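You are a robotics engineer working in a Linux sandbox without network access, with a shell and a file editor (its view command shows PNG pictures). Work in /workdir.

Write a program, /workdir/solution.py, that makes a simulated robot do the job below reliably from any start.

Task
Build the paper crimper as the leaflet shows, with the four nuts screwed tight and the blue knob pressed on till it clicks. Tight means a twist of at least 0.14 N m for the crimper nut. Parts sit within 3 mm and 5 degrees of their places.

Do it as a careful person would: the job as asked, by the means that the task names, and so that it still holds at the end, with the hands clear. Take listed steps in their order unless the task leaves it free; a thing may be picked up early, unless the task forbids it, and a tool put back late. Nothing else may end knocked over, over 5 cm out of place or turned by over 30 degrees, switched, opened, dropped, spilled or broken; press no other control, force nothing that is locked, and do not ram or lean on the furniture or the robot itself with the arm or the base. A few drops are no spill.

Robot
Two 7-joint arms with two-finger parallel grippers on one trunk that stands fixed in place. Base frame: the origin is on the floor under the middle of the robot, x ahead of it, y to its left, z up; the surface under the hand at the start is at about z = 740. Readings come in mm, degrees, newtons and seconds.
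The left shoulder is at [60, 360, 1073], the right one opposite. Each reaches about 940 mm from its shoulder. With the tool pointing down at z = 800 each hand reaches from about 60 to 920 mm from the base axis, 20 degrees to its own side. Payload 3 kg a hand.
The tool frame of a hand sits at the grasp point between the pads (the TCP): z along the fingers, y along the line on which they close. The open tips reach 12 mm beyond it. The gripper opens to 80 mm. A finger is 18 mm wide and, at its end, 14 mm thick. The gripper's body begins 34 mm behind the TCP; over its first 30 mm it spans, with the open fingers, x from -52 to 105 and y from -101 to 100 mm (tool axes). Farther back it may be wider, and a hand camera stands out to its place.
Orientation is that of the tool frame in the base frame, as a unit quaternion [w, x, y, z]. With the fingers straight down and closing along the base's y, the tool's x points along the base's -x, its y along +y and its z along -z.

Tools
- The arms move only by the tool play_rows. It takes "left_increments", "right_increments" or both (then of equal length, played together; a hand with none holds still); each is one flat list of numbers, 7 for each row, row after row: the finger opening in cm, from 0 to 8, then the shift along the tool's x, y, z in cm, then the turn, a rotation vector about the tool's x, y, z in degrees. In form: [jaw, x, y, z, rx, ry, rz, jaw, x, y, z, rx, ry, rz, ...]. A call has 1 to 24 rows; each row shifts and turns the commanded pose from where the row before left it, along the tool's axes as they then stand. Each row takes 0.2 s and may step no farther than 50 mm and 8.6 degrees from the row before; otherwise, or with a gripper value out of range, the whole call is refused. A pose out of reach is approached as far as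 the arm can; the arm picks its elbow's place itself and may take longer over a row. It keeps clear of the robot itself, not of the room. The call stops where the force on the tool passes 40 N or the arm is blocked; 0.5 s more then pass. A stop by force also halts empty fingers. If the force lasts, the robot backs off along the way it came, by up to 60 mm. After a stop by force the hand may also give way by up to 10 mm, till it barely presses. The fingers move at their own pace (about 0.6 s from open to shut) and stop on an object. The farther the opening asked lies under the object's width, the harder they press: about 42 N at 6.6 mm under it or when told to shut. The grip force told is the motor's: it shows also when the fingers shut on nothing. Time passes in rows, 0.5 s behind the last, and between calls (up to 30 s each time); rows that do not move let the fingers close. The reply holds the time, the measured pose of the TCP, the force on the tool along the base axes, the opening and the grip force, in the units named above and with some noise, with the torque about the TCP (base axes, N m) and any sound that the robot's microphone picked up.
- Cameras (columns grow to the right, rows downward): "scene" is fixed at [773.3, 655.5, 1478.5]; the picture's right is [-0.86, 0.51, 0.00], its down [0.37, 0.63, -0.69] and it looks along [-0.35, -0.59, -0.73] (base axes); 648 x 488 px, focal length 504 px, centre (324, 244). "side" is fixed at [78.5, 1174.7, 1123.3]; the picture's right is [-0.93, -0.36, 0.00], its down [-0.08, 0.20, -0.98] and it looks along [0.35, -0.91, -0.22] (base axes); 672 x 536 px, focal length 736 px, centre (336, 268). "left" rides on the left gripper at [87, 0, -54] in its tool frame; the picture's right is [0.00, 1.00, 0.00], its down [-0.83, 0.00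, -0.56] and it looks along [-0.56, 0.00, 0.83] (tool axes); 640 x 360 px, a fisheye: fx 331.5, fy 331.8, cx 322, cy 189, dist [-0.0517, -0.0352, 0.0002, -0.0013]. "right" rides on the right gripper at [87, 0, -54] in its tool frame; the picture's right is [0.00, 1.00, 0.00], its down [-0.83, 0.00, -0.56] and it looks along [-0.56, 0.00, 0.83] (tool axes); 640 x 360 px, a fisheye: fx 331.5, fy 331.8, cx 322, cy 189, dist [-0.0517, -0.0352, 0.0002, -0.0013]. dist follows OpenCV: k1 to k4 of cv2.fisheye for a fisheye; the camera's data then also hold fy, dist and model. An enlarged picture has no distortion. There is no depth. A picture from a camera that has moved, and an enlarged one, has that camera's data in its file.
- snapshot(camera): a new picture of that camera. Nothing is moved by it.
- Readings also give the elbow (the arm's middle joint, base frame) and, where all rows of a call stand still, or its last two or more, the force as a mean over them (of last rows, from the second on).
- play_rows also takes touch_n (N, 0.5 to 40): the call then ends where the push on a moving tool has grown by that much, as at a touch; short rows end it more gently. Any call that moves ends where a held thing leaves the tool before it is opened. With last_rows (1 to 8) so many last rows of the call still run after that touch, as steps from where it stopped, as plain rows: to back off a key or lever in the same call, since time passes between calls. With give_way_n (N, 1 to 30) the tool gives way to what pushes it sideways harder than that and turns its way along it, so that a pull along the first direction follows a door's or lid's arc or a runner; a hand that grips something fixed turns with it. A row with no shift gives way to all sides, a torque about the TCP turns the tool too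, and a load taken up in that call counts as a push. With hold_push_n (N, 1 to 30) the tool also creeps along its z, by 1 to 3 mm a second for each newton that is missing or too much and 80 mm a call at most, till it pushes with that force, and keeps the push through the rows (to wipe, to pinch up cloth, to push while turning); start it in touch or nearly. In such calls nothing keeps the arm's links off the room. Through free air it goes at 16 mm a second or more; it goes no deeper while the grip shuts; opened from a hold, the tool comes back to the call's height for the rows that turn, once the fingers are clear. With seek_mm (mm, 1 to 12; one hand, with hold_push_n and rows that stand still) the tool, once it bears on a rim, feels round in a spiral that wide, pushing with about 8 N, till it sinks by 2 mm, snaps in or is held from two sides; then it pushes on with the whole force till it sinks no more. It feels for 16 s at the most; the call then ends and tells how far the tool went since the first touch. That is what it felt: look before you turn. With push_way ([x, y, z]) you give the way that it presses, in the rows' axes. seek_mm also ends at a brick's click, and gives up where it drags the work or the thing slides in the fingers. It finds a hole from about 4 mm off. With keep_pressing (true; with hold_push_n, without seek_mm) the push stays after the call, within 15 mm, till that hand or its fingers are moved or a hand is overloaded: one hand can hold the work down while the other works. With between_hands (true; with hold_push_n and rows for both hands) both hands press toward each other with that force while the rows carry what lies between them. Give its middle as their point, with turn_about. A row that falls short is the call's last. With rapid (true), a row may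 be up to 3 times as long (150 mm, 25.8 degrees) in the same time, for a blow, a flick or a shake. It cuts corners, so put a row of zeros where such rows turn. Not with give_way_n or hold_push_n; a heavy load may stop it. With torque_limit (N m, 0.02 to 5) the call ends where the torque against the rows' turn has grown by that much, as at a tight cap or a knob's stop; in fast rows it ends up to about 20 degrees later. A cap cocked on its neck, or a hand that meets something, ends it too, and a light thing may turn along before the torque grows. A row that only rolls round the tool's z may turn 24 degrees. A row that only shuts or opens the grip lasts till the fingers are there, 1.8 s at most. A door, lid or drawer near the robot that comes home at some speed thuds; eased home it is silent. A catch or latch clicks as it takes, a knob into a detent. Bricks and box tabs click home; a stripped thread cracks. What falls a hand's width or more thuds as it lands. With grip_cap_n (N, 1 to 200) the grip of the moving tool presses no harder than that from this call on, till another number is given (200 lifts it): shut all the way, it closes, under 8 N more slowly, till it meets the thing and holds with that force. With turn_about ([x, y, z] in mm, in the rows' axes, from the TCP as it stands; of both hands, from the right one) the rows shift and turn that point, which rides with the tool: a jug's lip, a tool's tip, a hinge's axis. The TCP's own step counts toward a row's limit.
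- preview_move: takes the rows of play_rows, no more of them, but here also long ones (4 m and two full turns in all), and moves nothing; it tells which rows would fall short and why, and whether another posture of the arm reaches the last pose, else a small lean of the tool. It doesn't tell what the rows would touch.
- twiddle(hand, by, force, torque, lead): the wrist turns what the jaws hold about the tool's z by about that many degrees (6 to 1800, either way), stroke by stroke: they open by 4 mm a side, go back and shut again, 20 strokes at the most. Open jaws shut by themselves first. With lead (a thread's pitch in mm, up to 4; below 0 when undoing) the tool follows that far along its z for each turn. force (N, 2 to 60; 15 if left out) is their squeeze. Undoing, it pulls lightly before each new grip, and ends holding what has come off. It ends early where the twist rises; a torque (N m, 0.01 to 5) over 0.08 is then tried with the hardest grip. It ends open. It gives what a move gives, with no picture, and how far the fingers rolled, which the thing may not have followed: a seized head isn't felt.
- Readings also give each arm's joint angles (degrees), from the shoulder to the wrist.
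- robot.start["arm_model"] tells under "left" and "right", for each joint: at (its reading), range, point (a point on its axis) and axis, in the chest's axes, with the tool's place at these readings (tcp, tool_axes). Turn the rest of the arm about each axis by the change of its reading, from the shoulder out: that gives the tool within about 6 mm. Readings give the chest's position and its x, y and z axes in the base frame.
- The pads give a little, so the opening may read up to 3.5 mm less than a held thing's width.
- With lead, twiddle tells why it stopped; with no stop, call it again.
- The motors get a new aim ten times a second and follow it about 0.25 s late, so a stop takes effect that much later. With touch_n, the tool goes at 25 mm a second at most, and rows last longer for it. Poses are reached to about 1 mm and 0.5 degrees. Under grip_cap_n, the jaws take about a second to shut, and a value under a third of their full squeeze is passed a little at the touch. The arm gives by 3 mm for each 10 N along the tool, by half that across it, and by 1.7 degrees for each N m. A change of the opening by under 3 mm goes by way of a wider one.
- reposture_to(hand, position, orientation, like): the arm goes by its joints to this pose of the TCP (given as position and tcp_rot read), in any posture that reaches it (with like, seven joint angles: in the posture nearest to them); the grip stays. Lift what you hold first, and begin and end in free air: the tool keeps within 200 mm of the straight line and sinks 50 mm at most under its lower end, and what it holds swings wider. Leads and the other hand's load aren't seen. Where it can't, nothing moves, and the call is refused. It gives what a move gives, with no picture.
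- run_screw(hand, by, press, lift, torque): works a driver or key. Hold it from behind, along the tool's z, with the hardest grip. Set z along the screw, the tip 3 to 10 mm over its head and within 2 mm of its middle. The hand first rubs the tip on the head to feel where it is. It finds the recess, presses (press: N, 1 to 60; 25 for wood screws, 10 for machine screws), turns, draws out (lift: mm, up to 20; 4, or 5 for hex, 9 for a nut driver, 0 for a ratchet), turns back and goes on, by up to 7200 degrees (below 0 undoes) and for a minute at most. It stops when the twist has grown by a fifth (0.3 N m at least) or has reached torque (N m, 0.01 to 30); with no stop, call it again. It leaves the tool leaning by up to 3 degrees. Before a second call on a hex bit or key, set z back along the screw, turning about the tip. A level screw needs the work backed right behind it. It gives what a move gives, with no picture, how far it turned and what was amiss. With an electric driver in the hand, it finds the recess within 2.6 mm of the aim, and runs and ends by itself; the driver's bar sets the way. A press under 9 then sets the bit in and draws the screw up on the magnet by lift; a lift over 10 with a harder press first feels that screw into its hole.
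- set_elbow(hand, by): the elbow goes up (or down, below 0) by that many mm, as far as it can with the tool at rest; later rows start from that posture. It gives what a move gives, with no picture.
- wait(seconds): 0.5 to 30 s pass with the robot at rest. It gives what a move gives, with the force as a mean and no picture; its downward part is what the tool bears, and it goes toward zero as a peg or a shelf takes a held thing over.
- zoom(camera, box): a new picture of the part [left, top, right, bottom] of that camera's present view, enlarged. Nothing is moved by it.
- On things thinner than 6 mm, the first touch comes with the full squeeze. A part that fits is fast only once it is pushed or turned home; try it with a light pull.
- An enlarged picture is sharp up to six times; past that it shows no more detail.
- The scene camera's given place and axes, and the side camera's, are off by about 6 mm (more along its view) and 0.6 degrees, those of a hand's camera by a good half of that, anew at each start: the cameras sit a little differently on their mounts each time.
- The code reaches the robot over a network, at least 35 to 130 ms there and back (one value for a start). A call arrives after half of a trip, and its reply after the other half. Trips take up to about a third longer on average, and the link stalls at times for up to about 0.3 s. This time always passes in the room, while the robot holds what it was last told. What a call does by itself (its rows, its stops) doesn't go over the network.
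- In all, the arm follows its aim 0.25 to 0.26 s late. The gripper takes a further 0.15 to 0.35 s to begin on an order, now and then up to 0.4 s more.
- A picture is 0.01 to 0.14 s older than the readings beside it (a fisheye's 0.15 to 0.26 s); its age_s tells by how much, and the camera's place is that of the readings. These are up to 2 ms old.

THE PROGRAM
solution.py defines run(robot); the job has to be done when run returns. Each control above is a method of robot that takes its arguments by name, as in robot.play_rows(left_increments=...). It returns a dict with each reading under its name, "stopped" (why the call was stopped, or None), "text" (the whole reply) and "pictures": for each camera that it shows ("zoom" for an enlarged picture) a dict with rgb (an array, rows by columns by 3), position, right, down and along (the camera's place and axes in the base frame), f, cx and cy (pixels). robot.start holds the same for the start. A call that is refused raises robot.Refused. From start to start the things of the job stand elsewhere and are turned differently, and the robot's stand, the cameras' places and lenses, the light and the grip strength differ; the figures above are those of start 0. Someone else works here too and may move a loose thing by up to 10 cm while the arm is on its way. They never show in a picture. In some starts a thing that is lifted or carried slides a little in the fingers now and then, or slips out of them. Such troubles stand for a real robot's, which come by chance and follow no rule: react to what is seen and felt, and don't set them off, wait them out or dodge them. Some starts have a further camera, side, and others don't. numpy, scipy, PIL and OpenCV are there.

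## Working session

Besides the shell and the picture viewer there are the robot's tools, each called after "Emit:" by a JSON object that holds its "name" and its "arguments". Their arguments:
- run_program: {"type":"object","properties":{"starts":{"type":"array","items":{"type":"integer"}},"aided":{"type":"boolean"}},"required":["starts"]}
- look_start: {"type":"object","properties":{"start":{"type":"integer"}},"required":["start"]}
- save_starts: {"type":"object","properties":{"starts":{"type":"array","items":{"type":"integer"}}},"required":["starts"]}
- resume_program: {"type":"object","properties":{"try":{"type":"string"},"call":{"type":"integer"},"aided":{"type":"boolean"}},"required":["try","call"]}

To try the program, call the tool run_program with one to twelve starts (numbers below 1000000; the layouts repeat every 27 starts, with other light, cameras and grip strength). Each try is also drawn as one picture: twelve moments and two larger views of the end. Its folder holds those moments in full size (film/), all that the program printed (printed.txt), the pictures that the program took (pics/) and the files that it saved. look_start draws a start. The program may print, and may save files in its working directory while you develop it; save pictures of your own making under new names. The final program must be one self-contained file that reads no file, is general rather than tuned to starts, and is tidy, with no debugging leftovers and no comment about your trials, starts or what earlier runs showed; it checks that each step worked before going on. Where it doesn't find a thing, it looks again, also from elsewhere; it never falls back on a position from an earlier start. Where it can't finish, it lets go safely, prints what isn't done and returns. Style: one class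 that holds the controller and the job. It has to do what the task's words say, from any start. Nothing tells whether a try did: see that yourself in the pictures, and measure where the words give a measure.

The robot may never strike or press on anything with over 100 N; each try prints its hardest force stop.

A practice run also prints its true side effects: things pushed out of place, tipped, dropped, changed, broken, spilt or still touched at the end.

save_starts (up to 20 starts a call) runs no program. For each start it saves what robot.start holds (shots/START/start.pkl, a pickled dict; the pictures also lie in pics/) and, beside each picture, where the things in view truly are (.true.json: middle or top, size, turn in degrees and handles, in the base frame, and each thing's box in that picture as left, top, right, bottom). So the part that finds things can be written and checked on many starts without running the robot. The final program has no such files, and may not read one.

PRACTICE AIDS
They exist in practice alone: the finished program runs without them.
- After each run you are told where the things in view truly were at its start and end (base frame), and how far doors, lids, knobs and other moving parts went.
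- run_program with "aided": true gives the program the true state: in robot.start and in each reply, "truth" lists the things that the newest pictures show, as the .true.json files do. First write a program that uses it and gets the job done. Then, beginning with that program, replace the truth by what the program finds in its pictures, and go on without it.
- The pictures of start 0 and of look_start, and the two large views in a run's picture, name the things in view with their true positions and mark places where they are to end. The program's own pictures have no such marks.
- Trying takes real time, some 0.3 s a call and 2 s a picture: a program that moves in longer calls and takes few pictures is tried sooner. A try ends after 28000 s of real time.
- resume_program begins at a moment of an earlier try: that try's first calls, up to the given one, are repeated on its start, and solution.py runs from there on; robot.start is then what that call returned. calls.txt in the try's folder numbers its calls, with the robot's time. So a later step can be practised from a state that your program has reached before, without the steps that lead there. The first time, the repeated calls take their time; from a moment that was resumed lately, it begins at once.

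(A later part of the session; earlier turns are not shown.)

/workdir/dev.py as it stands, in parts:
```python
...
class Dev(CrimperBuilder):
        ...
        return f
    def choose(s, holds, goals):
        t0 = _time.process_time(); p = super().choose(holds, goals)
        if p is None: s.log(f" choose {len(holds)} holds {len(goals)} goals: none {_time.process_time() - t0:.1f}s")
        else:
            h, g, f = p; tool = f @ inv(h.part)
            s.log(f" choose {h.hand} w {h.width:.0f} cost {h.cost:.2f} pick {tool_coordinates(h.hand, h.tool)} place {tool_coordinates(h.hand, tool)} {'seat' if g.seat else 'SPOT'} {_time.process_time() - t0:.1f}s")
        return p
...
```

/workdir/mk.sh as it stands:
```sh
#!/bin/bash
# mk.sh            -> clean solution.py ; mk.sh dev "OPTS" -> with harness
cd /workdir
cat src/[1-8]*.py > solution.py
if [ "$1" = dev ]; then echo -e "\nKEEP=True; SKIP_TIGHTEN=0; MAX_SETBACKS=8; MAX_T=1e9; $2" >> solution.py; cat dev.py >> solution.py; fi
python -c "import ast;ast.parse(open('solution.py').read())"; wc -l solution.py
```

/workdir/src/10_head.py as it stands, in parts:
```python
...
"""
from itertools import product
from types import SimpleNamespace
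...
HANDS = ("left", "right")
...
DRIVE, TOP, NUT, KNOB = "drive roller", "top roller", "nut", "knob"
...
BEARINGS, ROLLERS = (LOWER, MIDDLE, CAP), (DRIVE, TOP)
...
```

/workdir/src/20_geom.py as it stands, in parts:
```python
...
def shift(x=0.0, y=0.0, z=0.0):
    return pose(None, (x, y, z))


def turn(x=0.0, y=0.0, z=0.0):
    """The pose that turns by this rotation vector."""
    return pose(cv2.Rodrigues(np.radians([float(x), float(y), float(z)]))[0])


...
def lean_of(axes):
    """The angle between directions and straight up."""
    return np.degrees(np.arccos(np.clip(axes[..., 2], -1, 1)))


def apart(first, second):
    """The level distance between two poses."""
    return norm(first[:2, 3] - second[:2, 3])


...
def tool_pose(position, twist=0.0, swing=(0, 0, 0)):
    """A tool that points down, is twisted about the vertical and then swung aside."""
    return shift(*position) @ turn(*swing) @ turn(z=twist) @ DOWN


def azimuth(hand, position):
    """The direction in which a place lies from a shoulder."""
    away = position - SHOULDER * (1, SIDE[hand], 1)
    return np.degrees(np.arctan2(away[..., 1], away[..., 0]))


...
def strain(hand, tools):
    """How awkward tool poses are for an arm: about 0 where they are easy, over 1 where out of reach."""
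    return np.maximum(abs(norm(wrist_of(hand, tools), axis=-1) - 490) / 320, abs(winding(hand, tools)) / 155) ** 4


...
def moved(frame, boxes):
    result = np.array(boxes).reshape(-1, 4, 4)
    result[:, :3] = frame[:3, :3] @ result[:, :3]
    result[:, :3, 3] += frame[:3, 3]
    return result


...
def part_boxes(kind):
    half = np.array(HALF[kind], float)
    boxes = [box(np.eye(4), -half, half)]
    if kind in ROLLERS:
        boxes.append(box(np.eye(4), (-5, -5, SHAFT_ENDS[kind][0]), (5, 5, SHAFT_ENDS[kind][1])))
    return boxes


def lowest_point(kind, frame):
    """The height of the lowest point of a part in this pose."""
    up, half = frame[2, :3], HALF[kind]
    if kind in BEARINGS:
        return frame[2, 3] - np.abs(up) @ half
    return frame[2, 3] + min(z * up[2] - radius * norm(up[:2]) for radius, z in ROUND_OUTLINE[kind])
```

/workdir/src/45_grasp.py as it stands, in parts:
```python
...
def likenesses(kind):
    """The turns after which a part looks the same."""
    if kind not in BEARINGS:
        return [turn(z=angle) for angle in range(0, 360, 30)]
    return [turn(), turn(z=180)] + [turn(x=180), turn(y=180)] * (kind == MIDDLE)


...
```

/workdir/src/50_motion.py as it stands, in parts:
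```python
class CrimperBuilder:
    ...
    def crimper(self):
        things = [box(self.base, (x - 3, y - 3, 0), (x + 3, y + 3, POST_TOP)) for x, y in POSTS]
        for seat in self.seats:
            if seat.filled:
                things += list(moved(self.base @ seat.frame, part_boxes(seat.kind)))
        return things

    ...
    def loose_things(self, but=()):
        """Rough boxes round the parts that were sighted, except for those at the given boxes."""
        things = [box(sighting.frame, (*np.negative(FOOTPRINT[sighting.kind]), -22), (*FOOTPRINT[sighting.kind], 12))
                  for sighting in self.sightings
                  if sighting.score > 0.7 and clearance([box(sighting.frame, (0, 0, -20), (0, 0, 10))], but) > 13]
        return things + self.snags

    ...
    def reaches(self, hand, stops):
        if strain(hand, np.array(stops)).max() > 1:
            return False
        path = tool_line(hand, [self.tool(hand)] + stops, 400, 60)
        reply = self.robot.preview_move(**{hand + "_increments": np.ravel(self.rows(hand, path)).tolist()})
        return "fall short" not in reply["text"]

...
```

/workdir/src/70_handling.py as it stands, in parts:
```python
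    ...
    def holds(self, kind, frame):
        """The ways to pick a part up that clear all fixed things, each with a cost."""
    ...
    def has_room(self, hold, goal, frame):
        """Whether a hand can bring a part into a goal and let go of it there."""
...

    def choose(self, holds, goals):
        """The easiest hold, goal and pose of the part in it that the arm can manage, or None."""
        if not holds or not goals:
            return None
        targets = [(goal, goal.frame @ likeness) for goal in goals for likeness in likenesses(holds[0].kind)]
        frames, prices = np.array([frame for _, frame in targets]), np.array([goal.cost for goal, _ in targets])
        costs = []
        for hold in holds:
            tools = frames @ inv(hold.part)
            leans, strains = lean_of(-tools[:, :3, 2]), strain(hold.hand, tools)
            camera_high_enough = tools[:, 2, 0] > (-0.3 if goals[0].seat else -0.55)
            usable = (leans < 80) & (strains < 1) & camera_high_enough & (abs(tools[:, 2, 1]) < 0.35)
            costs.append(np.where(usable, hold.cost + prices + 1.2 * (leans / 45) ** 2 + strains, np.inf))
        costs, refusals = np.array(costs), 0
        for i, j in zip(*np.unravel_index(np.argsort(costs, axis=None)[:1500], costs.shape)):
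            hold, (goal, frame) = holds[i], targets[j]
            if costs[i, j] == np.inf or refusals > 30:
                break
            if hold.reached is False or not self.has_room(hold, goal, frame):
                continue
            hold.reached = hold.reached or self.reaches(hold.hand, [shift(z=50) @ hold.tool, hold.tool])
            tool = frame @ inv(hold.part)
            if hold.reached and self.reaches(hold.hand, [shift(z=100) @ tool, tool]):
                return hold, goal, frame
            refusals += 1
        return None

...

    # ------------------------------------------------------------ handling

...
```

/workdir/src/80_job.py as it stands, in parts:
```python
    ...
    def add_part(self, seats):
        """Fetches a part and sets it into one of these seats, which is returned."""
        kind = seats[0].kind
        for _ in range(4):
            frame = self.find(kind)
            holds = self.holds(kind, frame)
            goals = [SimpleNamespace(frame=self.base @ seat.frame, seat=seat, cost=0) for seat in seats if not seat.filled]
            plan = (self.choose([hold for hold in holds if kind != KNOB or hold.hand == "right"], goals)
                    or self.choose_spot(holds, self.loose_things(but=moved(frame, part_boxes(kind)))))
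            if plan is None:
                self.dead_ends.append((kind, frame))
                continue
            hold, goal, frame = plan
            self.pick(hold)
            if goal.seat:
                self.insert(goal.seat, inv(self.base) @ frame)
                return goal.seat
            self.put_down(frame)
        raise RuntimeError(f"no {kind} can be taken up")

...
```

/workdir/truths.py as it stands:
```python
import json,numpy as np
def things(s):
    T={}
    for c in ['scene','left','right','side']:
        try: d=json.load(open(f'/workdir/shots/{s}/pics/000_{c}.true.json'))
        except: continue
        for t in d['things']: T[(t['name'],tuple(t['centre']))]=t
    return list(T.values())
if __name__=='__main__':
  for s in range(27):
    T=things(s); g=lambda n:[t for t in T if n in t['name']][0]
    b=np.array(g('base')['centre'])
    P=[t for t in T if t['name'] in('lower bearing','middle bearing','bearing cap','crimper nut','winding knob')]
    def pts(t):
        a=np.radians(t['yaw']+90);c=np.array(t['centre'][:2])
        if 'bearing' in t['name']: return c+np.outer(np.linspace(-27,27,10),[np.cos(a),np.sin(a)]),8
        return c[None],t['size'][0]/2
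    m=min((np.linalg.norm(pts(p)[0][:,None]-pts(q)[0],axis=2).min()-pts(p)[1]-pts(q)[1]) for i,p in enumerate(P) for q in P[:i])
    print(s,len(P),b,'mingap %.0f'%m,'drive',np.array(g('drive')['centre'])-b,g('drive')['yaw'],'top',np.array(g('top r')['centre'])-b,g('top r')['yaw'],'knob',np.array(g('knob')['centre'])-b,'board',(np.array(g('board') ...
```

```bash
cd /workdir; python - <<'E'
p='src/70_handling.py'
s=open(p).read()
a=s.index("    def choose(self"); b=s.index("    # ------------------------------------------------------------ handling")
s=s[:a]+'''    def options(self, holds, goals):
        """Yields holds, goals and poses of the part in them that leave the hand room, the easiest first."""
        if not holds or not goals:
            return
        targets = [(goal, goal.frame @ likeness) for goal in goals for likeness in likenesses(holds[0].kind)]
        frames, prices = np.array([frame for _, frame in targets]), np.array([goal.cost for goal, _ in targets])
        costs = []
        for hold in holds:
            tools = frames @ inv(hold.part)
            leans, strains = lean_of(-tools[:, :3, 2]), strain(hold.hand, tools)
            usable = (leans < 80) & (strains < 1) & (tools[:, 2, 0] > -0.55) & (abs(tools[:, 2, 1]) < 0.35)
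            if goals[0].seat:
                usable &= (tools[:, 2, 0] > -0.3) & (hold.kind != KNOB or hold.hand == "right")
            costs.append(np.where(usable, hold.cost + prices + 1.2 * (leans / 45) ** 2 + strains, np.inf))
        costs = np.array(costs)
        for i, j in zip(*np.unravel_index(np.argsort(costs, axis=None)[:3000], costs.shape)):
            if costs[i, j] < np.inf and holds[i].reached is not False and self.has_room(holds[i], *targets[j]):
                yield holds[i], *targets[j]

    def choose(self, options):
        """The first of these options that the arm can reach, or None."""
        for hold, goal, frame in islice(options, 30):
            hold.reached = hold.reached or self.reaches(hold.hand, [shift(z=50) @ hold.tool, hold.tool])
            tool = frame @ inv(hold.part)
            if hold.reached and self.reaches(hold.hand, [shift(z=100) @ tool, tool]):
                return hold, goal, frame
        return None

    def free_spots(self, kind, roll, neighbours):
        """Goals on the emptiest spots of the board for a part that is rolled so far from upright."""
        def cost_of(spot):
            room = min(apart(spot, thing) - thing[3, :2].max() / 2 for thing in neighbours + self.crimper())
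            efforts = [strain(hand, tool_pose(spot[:3, 3], azimuth(hand, spot[:3, 3]))) for hand in HANDS]
            return max(0, 110 - room) / 40 + max(efforts)

        def lying(spot, frame):
            return shift(z=spot[2, 3] - lowest_point(kind, frame)) @ frame

        spots, goals = [self.board @ shift(x, y) for x in (-115, -65, -15, 35) for y in range(-120, 321, 40)], []
        for spot, angle in product(sorted(spots, key=cost_of)[:8], range(0, 360, 30)):
            cost, rest = cost_of(spot), lying(spot, spot @ turn(z=angle) @ turn(x=roll))
            goals += [SimpleNamespace(frame=lying(spot, rest @ turn(x=tilt)), rest=rest, seat=None,
                                      cost=cost + abs(tilt) / 30, neighbours=neighbours) for tilt in (0, 15, -15)]
        return goals

    def choose_spot(self, holds, neighbours, seats=()):
        """A plan to put a part down on a free spot, if possible so that it can go on into a seat from there."""
        verdicts = {}

        def leads_on(goal):
            key = goal.rest.tobytes()
            if key not in verdicts:
                verdicts[key] = any(self.options(self.holds(holds[0].kind, goal.rest), seats))
            return verdicts[key]

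        for picky, roll in product((True, False) if seats else (False,), (0, 90, 180)):
            if holds and (holds[0].kind not in ROLLERS or roll == 90):
                options = self.options(holds, self.free_spots(holds[0].kind, roll, neighbours))
                plan = self.choose(option for option in options if not picky or leads_on(option[1]))
                if plan:
                    return plan
        return None

'''+s[b:]
open(p,'w').write(s)
p='src/80_job.py'
s=open(p).read()
s=s.replace('''            plan = (self.choose([hold for hold in holds if kind != KNOB or hold.hand == "right"], goals)
                    or self.choose_spot(holds, self.loose_things(but=moved(frame, part_boxes(kind)))))''','''            plan = (self.choose(self.options(holds, goals))
                    or self.choose_spot(holds, self.loose_things(but=moved(frame, part_boxes(kind))), goals))''')
open(p,'w').write(s)
p='src/10_head.py'
s=open(p).read()
s=s.replace("from itertools import product","from itertools import islice, product")
open(p,'w').write(s)
s=open('dev.py').read()
s=s.replace("def choose(s, holds, goals):","def choose(s, options):").replace("super().choose(holds, goals)","super().choose(options)").replace("choose {len(holds)} holds {len(goals)} goals: none","choose none")
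open('dev.py','w').write(s)
E
(python fake.py 0 1 3 5 7 10 12 13 > /tmp/f1.txt 2>&1 & python fake.py 15 17 18 21 22 24 > /tmp/f2.txt 2>&1; wait); cat /tmp/f1.txt /tmp/f2.txt | grep -v "is built"; for n in 0 1 3 5 7 10 12 13 15 17 18 21; do echo == $n; grep -h -B2 -A6 SPOT /tmp/fake/log$n.txt | grep -e choose -e inspect | cut -c15-170; done; grep -h -B3 -A12 "inspect.*lean 90" /tmp/fake/log{0,3,10,12,21}.txt | grep -v roller| grep -A1 "inspect.*lean 90" | cut -c15-170
```

```text
0 setbacks 0 done 13 spots 0 t 489 calls 421 cpu 8
1 setbacks 0 done 13 spots 1 t 496 calls 437 cpu 9
3 setbacks 0 done 13 spots 1 t 514 calls 443 cpu 9
5 setbacks 0 done 13 spots 1 t 506 calls 437 cpu 8
7 setbacks 0 done 13 spots 1 t 533 calls 444 cpu 8
10 setbacks 0 done 13 spots 1 t 516 calls 447 cpu 9
12 setbacks 0 done 13 spots 1 t 552 calls 450 cpu 7
13 setbacks 0 done 13 spots 1 t 508 calls 441 cpu 9
15 setbacks 0 done 13 spots 1 t 527 calls 444 cpu 9
17 setbacks 0 done 13 spots 1 t 519 calls 445 cpu 10
18 setbacks 0 done 13 spots 2 t 569 calls 467 cpu 10
21 setbacks 0 done 13 spots 0 t 490 calls 425 cpu 8
22 setbacks 0 done 13 spots 0 t 478 calls 420 cpu 7
24 setbacks 0 done 13 spots 0 t 508 calls 424 cpu 7
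== 0
== 1
 inspect knob [638. -61. 764.] lean 0 right
 choose none 0.0s
 choose right w 40 cost 0.07 pick [638.  -61.  773.5  26.    0.   -0.    0. ] place [433. 180. 774. 105.   0.  -0.   0.] SPOT 0.4s
 inspect knob [433.  180.  764.5] lean 0 left
== 3
 inspect knob [ 568. -108.  764.] lean 0 right
 choose none 0.0s
 choose right w 40 cost 0.01 pick [ 568.  -108.   773.5   19.     0.    -0.     0. ] place [333. 130. 774.  75.   0.  -0.   0.] SPOT 0.5s
 inspect knob [333.  130.  764.5] lean 0 left
== 5
 inspect lower bearing [594. 326. 748.] lean 90 left
 choose none 0.1s
 choose left w 70 cost 0.94 pick [592.6 330.9 756.9 -74.  -28.8  -8.3   0. ] place [ 429.4  113.7  769.9 -120.    39.   -22.5    0. ] SPOT 0.2s
 inspect lower bearing [433. 120. 761.] lean 0 left
== 7
 inspect knob [557. -17. 764.] lean 0 right
 choose none 0.0s
 choose right w 40 cost 0.19 pick [557.5 -17.  773.4   1.   -0.3  15.    0. ] place [332.5 130.1 773.9 165.   -3.9 -14.5   0. ] SPOT 0.4s
 inspect knob [333.  130.  764.5] lean 0 left
== 10
 inspect knob [570. -90. 764.] lean 0 right
 choose none 0.0s
 choose right w 40 cost 0.01 pick [570.  -90.  773.5  19.    0.   -0.    0. ] place [333. 130. 774. 105.   0.  -0.   0.] SPOT 0.4s
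 inspect knob [333.  130.  764.5] lean 0 left
== 12
 choose none 0.0s
 choose none 0.0s
 choose right w 70 cost 0.88 pick [266.4 169.1 761.8 194.    3.6 -14.6   0. ] place [379.3 170.  770.8 180.   -0.  -15.    0. ] SPOT 0.2s
 inspect bearing cap [383. 170. 757.] lean 90 left
== 13
 inspect knob [553.  25. 764.] lean 0 left
 choose none 0.0s
 choose left w 40 cost 0.03 pick [ 553.    25.   773.5 -144.     0.    -0.     0. ] place [ 333.  130.  774. -135.    0.   -0.    0.] SPOT 0.4s
 inspect knob [333.  130.  764.5] lean 0 left
== 15
 choose none 0.0s
 choose none 0.1s
 choose right w 27 cost 0.54 pick [255. 290. 757.  26.   0.  -0.   0.] place [433. 170. 766.  90.   0.  -0.   0.] SPOT 0.5s
 inspect middle bearing [433. 170. 757.] lean 90 left
== 17
 inspect knob [701.   1. 764.] lean 0 left
 choose none 0.0s
 choose left w 40 cost 0.36 pick [ 701.     1.   773.5 -147.     0.    -0.     0. ] place [483. 130. 774. -75.   0.  -0.   0.] SPOT 0.5s
 inspect knob [483.  130.  764.5] lean 0 left
== 18
 choose none 0.0s
 choose none 0.1s
 choose left w 24 cost 0.40 pick [522. 377. 757. -43.   0.  -0.   0.] place [383. 130. 766. -90.  -0.  -0.   0.] SPOT 0.2s
 inspect lower bearing [383. 130. 757.] lean 90 left
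 choose none 0.0s
 choose none 0.1s
 choose right w 16 cost 0.85 pick [311.3 -23.5 761.8 137.  -10.2 -11.    0. ] place [ 386.2 -148.2  770.8   30.    -7.5   13.     0. ] SPOT 0.3s
 inspect bearing cap [ 383. -150.  757.] lean 90 right
== 21
 inspect nut [427. 311. 750.] lean 90 left
 choose right w 22 cost 0.54 pick [427.5 306.6 757.2  97.   14.9   1.8  -0. ] place [ 515.8 -142.   848.4  180.    -0.   -75.     0. ] seat 0.1s

 inspect middle bearing [256. 158. 748.] lean 90 left
 choose right w 70 cost 1.44 pick [249.6 153.9 761.2  33.   16.3 -25.2   0. ] place [448.  -78.8 808.1  90.  -60.   -0.    0. ] seat 0.0s

 inspect middle bearing [631. 252. 748.] lean 90 left
 choose left w 70 cost 1.48 pick [ 638.1  254.7  761.2 -159.   -10.8   28.     0. ] place [448.   18.8 808.1 -90.   60.    0.   -0. ] seat 0.0s

 inspect bearing cap [270. 170. 748.] lean 90 left
 choose none 0.0s

 inspect bearing cap [383. 170. 757.] lean 90 left
 choose right w 70 cost 1.03 pick [388.1 170.  765.9 180.   -0.   30.    0. ] place [ 448.  -100.9  827.1  -90.    60.    -0.     0. ] seat 0.1s

 inspect middle bearing [249. 209. 748.] lean 90 left
 choose right w 70 cost 1.25 pick [256.5 207.9 761.2 172.    4.2  29.7  -0. ] place [ 448.  -128.8  808.1   90.   -60.     0.     0. ] seat 0.1s
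```

```bash
cd /workdir; ./mk.sh dev "MAX_T=230; MAX_SETBACKS=3"
```

```text
1363 solution.py
```

Emit:
{"name": "run_program", "arguments": {"starts": [2,5,6,12], "aided": true}}

```text
start 2: the program ran to its end; ended at 251 s after 235 calls; force stops 0; side effects: none; picture: runs/014_start2/film.png
truly, at the start (base frame, mm): lower bearing middle [586.0, 166.0, 761.0], turned -118.0 degrees; lower bearing middle [440.0, 434.0, 752.0], turned 101.0 degrees; drive roller middle [388.0, -278.0, 768.0], turned -177.0 degrees; middle bearing middle [538.0, 439.0, 753.0], turned -118.0 degrees; middle bearing middle [607.0, 373.0, 753.0], turned -83.0 degrees; top roller middle [458.0, -265.0, 768.0], turned -179.0 degrees; bearing cap middle [370.0, 218.0, 757.0], turned 139.0 degrees; bearing cap middle [450.0, 177.0, 757.0], turned 167.0 degrees; crimper nut middle [500.0, 80.0, 756.0], turned -100.0 degrees; crimper nut middle [736.0, 233.0, 747.0], turned 1.0 degrees; crimper nut middle [628.0, -17.0, 756.0], turned 95.0 degrees; crimper nut middle [343.0, 27.0, 756.0], turned -137.0 degrees; winding knob middle [415.0, -72.0, 764.0], turned 85.0 degrees; crimper base middle [498.0, -30.0, 798.0], turned -90.0 degrees; paper crimper leaflet middle [758.0, -30.0, 873.0], turned -90.0 degrees; paper crimper board middle [498.0, -30.0, 755.0], turned -90.0 degrees
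truly, at the end (base frame, mm): lower bearing middle [497.0, 33.0, 775.0], turned -90.0 degrees; lower bearing middle [497.0, -93.0, 775.0], turned -90.0 degrees; drive roller middle [498.0, -41.0, 787.0], turned -177.0 degrees; middle bearing middle [538.0, 439.0, 753.0], turned -118.0 degrees; middle bearing middle [607.0, 373.0, 753.0], turned -83.0 degrees; top roller middle [458.0, -265.0, 768.0], turned -179.0 degrees; bearing cap middle [370.0, 218.0, 757.0], turned 139.0 degrees; bearing cap middle [450.0, 177.0, 757.0], turned 167.0 degrees; crimper nut middle [500.0, 80.0, 756.0], turned -100.0 degrees; crimper nut middle [736.0, 233.0, 747.0], turned 1.0 degrees; crimper nut middle [628.0, -17.0, 756.0], turned 95.0 degrees; crimper nut middle [343.0, 27.0, 756.0], turned -137.0 degrees; winding knob middle [415.0, -72.0, 764.0], turned 85.0 degrees; crimper base middle [498.0, -30.0, 798.0], turned -90.0 degrees; paper crimper board middle [498.0, -30.0, 755.0], turned -90.0 degrees; paper crimper leaflet middle [758.0, -30.0, 873.0], turned -90.0 degrees
dev stop
setbacks 0 done 2 t 250.9

start 5: the program ran to its end; ended at 330 s after 308 calls; force stops 0; side effects: none; picture: runs/014_start5/film.png
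truly, at the start (base frame, mm): lower bearing middle [375.0, 308.0, 752.0], turned -28.0 degrees; lower bearing middle [594.0, 326.0, 748.0], turned 106.0 degrees; drive roller middle [438.0, -328.0, 768.0], turned -178.0 degrees; middle bearing middle [408.0, 7.0, 762.0], turned 148.0 degrees; middle bearing middle [591.0, 141.0, 762.0], turned -51.0 degrees; top roller middle [508.0, -315.0, 768.0], turned -179.0 degrees; bearing cap middle [556.0, 55.0, 757.0], turned 111.0 degrees; bearing cap middle [495.0, 358.0, 748.0], turned 53.0 degrees; crimper nut middle [509.0, 193.0, 756.0], turned 101.0 degrees; crimper nut middle [689.0, 272.0, 756.0], turned 164.0 degrees; crimper nut middle [452.0, 219.0, 756.0], turned 75.0 degrees; crimper nut middle [673.0, 175.0, 756.0], turned 96.0 degrees; winding knob middle [432.0, -175.0, 764.0], turned -49.0 degrees; paper crimper leaflet middle [815.0, -41.0, 873.0], turned -90.0 degrees; crimper base middle [548.0, -80.0, 798.0], turned -90.0 degrees; paper crimper board middle [548.0, -80.0, 755.0], turned -90.0 degrees
truly, at the end (base frame, mm): lower bearing middle [548.0, -142.0, 775.0], turned -89.0 degrees; lower bearing middle [547.0, -17.0, 775.0], turned 90.0 degrees; drive roller middle [438.0, -328.0, 768.0], turned -178.0 degrees; middle bearing middle [408.0, 7.0, 762.0], turned 148.0 degrees; middle bearing middle [591.0, 141.0, 762.0], turned -51.0 degrees; top roller middle [508.0, -315.0, 768.0], turned -179.0 degrees; bearing cap middle [556.0, 55.0, 757.0], turned 111.0 degrees; bearing cap middle [495.0, 358.0, 748.0], turned 53.0 degrees; crimper nut middle [509.0, 193.0, 756.0], turned 101.0 degrees; crimper nut middle [689.0, 272.0, 756.0], turned 164.0 degrees; crimper nut middle [452.0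, 219.0, 756.0], turned 75.0 degrees; crimper nut middle [673.0, 175.0, 756.0], turned 96.0 degrees; winding knob middle [432.0, -175.0, 764.0], turned -49.0 degrees; crimper base middle [547.0, -79.0, 798.0], turned -90.0 degrees; paper crimper board middle [548.0, -80.0, 755.0], turned -90.0 degrees; paper crimper leaflet middle [815.0, -41.0, 873.0], turned -90.0 degrees
dev stop
setbacks 2 done 1 t 330.0

start 6: the program ran to its end; ended at 319 s after 308 calls; force stops 0; side effects: crimper lower is still touched; picture: runs/014_start6/film.png
truly, at the start (base frame, mm): lower bearing middle [677.0, 200.0, 759.0], turned 49.0 degrees; lower bearing middle [734.0, 12.0, 761.0], turned 10.0 degrees; drive roller middle [488.0, -428.0, 768.0], turned -178.0 degrees; middle bearing middle [566.0, 171.0, 762.0], turned -41.0 degrees; middle bearing middle [501.0, -94.0, 762.0], turned 92.0 degrees; top roller middle [558.0, -415.0, 768.0], turned -179.0 degrees; bearing cap middle [705.0, -73.0, 757.0], turned -104.0 degrees; bearing cap middle [508.0, -10.0, 757.0], turned -90.0 degrees; crimper nut middle [507.0, 170.0, 756.0], turned 14.0 degrees; crimper nut middle [636.0, 84.0, 756.0], turned 116.0 degrees; crimper nut middle [414.0, -109.0, 747.0], turned 102.0 degrees; crimper nut middle [502.0, 234.0, 747.0], turned 51.0 degrees; winding knob middle [485.0, -250.0, 764.0], turned 100.0 degrees; crimper base middle [598.0, -180.0, 798.0], turned -90.0 degrees; paper crimper board middle [598.0, -180.0, 755.0], turned -90.0 degrees; paper crimper leaflet middle [866.0, -217.0, 873.0], turned -90.0 degrees
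truly, at the end (base frame, mm): lower bearing middle [598.0, -119.0, 775.0], turned 89.0 degrees; lower bearing middle [597.0, -243.0, 873.0], turned 89.0 degrees; drive roller middle [488.0, -428.0, 768.0], turned -177.0 degrees; middle bearing middle [566.0, 171.0, 762.0], turned -41.0 degrees; middle bearing middle [501.0, -94.0, 762.0], turned 92.0 degrees; top roller middle [558.0, -415.0, 768.0], turned -179.0 degrees; bearing cap middle [705.0, -73.0, 757.0], turned -104.0 degrees; bearing cap middle [508.0, -10.0, 757.0], turned -90.0 degrees; crimper nut middle [507.0, 170.0, 756.0], turned 14.0 degrees; crimper nut middle [636.0, 84.0, 756.0], turned 116.0 degrees; crimper nut middle [414.0, -109.0, 747.0], turned 102.0 degrees; crimper nut middle [502.0, 234.0, 747.0], turned 51.0 degrees; winding knob middle [485.0, -250.0, 764.0], turned 100.0 degrees; crimper base middle [597.0, -180.0, 798.0], turned -91.0 degrees; paper crimper board middle [598.0, -180.0, 755.0], turned -90.0 degrees; paper crimper leaflet middle [866.0, -217.0, 873.0], turned -90.0 degrees
dev stop
setbacks 4 done 1 t 318.6

start 12: the program ran to its end; ended at 226 s after 219 calls; force stops 0; side effects: none; picture: runs/014_start12/film.png
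truly, at the start (base frame, mm): lower bearing middle [311.0, 286.0, 761.0], turned -112.0 degrees; lower bearing middle [312.0, 385.0, 752.0], turned 139.0 degrees; drive roller middle [338.0, -278.0, 768.0], turned -177.0 degrees; middle bearing middle [622.0, 301.0, 760.0], turned -56.0 degrees; middle bearing middle [407.0, 135.0, 762.0], turned -97.0 degrees; top roller middle [408.0, -265.0, 768.0], turned -179.0 degrees; bearing cap middle [270.0, 170.0, 748.0], turned 14.0 degrees; bearing cap middle [296.0, 50.0, 757.0], turned -4.0 degrees; crimper nut middle [548.0, -24.0, 756.0], turned -177.0 degrees; crimper nut middle [503.0, 211.0, 756.0], turned 142.0 degrees; crimper nut middle [684.0, 246.0, 747.0], turned -46.0 degrees; crimper nut middle [397.0, 422.0, 747.0], turned 93.0 degrees; winding knob middle [502.0, -285.0, 764.0], turned 16.0 degrees; paper crimper leaflet middle [708.0, -30.0, 873.0], turned -90.0 degrees; crimper base middle [448.0, -30.0, 798.0], turned -90.0 degrees; paper crimper board middle [448.0, -30.0, 755.0], turned -90.0 degrees
truly, at the end (base frame, mm): lower bearing middle [449.0, 32.0, 775.0], turned -90.0 degrees; lower bearing middle [329.0, 452.0, 752.0], turned 146.0 degrees; drive roller middle [338.0, -278.0, 768.0], turned -177.0 degrees; middle bearing middle [622.0, 301.0, 760.0], turned -56.0 degrees; middle bearing middle [407.0, 135.0, 762.0], turned -97.0 degrees; top roller middle [408.0, -265.0, 768.0], turned -178.0 degrees; bearing cap middle [270.0, 170.0, 748.0], turned 14.0 degrees; bearing cap middle [296.0, 50.0, 757.0], turned -4.0 degrees; crimper nut middle [548.0, -24.0, 756.0], turned -177.0 degrees; crimper nut middle [503.0, 211.0, 756.0], turned 142.0 degrees; crimper nut middle [684.0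, 246.0, 747.0], turned -46.0 degrees; crimper nut middle [397.0, 422.0, 747.0], turned 93.0 degrees; winding knob middle [502.0, -285.0, 764.0], turned 16.0 degrees; crimper base middle [448.0, -30.0, 798.0], turned -90.0 degrees; paper crimper board middle [448.0, -30.0, 755.0], turned -90.0 degrees; paper crimper leaflet middle [708.0, -30.0, 873.0], turned -90.0 degrees
dev stop
setbacks 4 done 1 t 225.5
```

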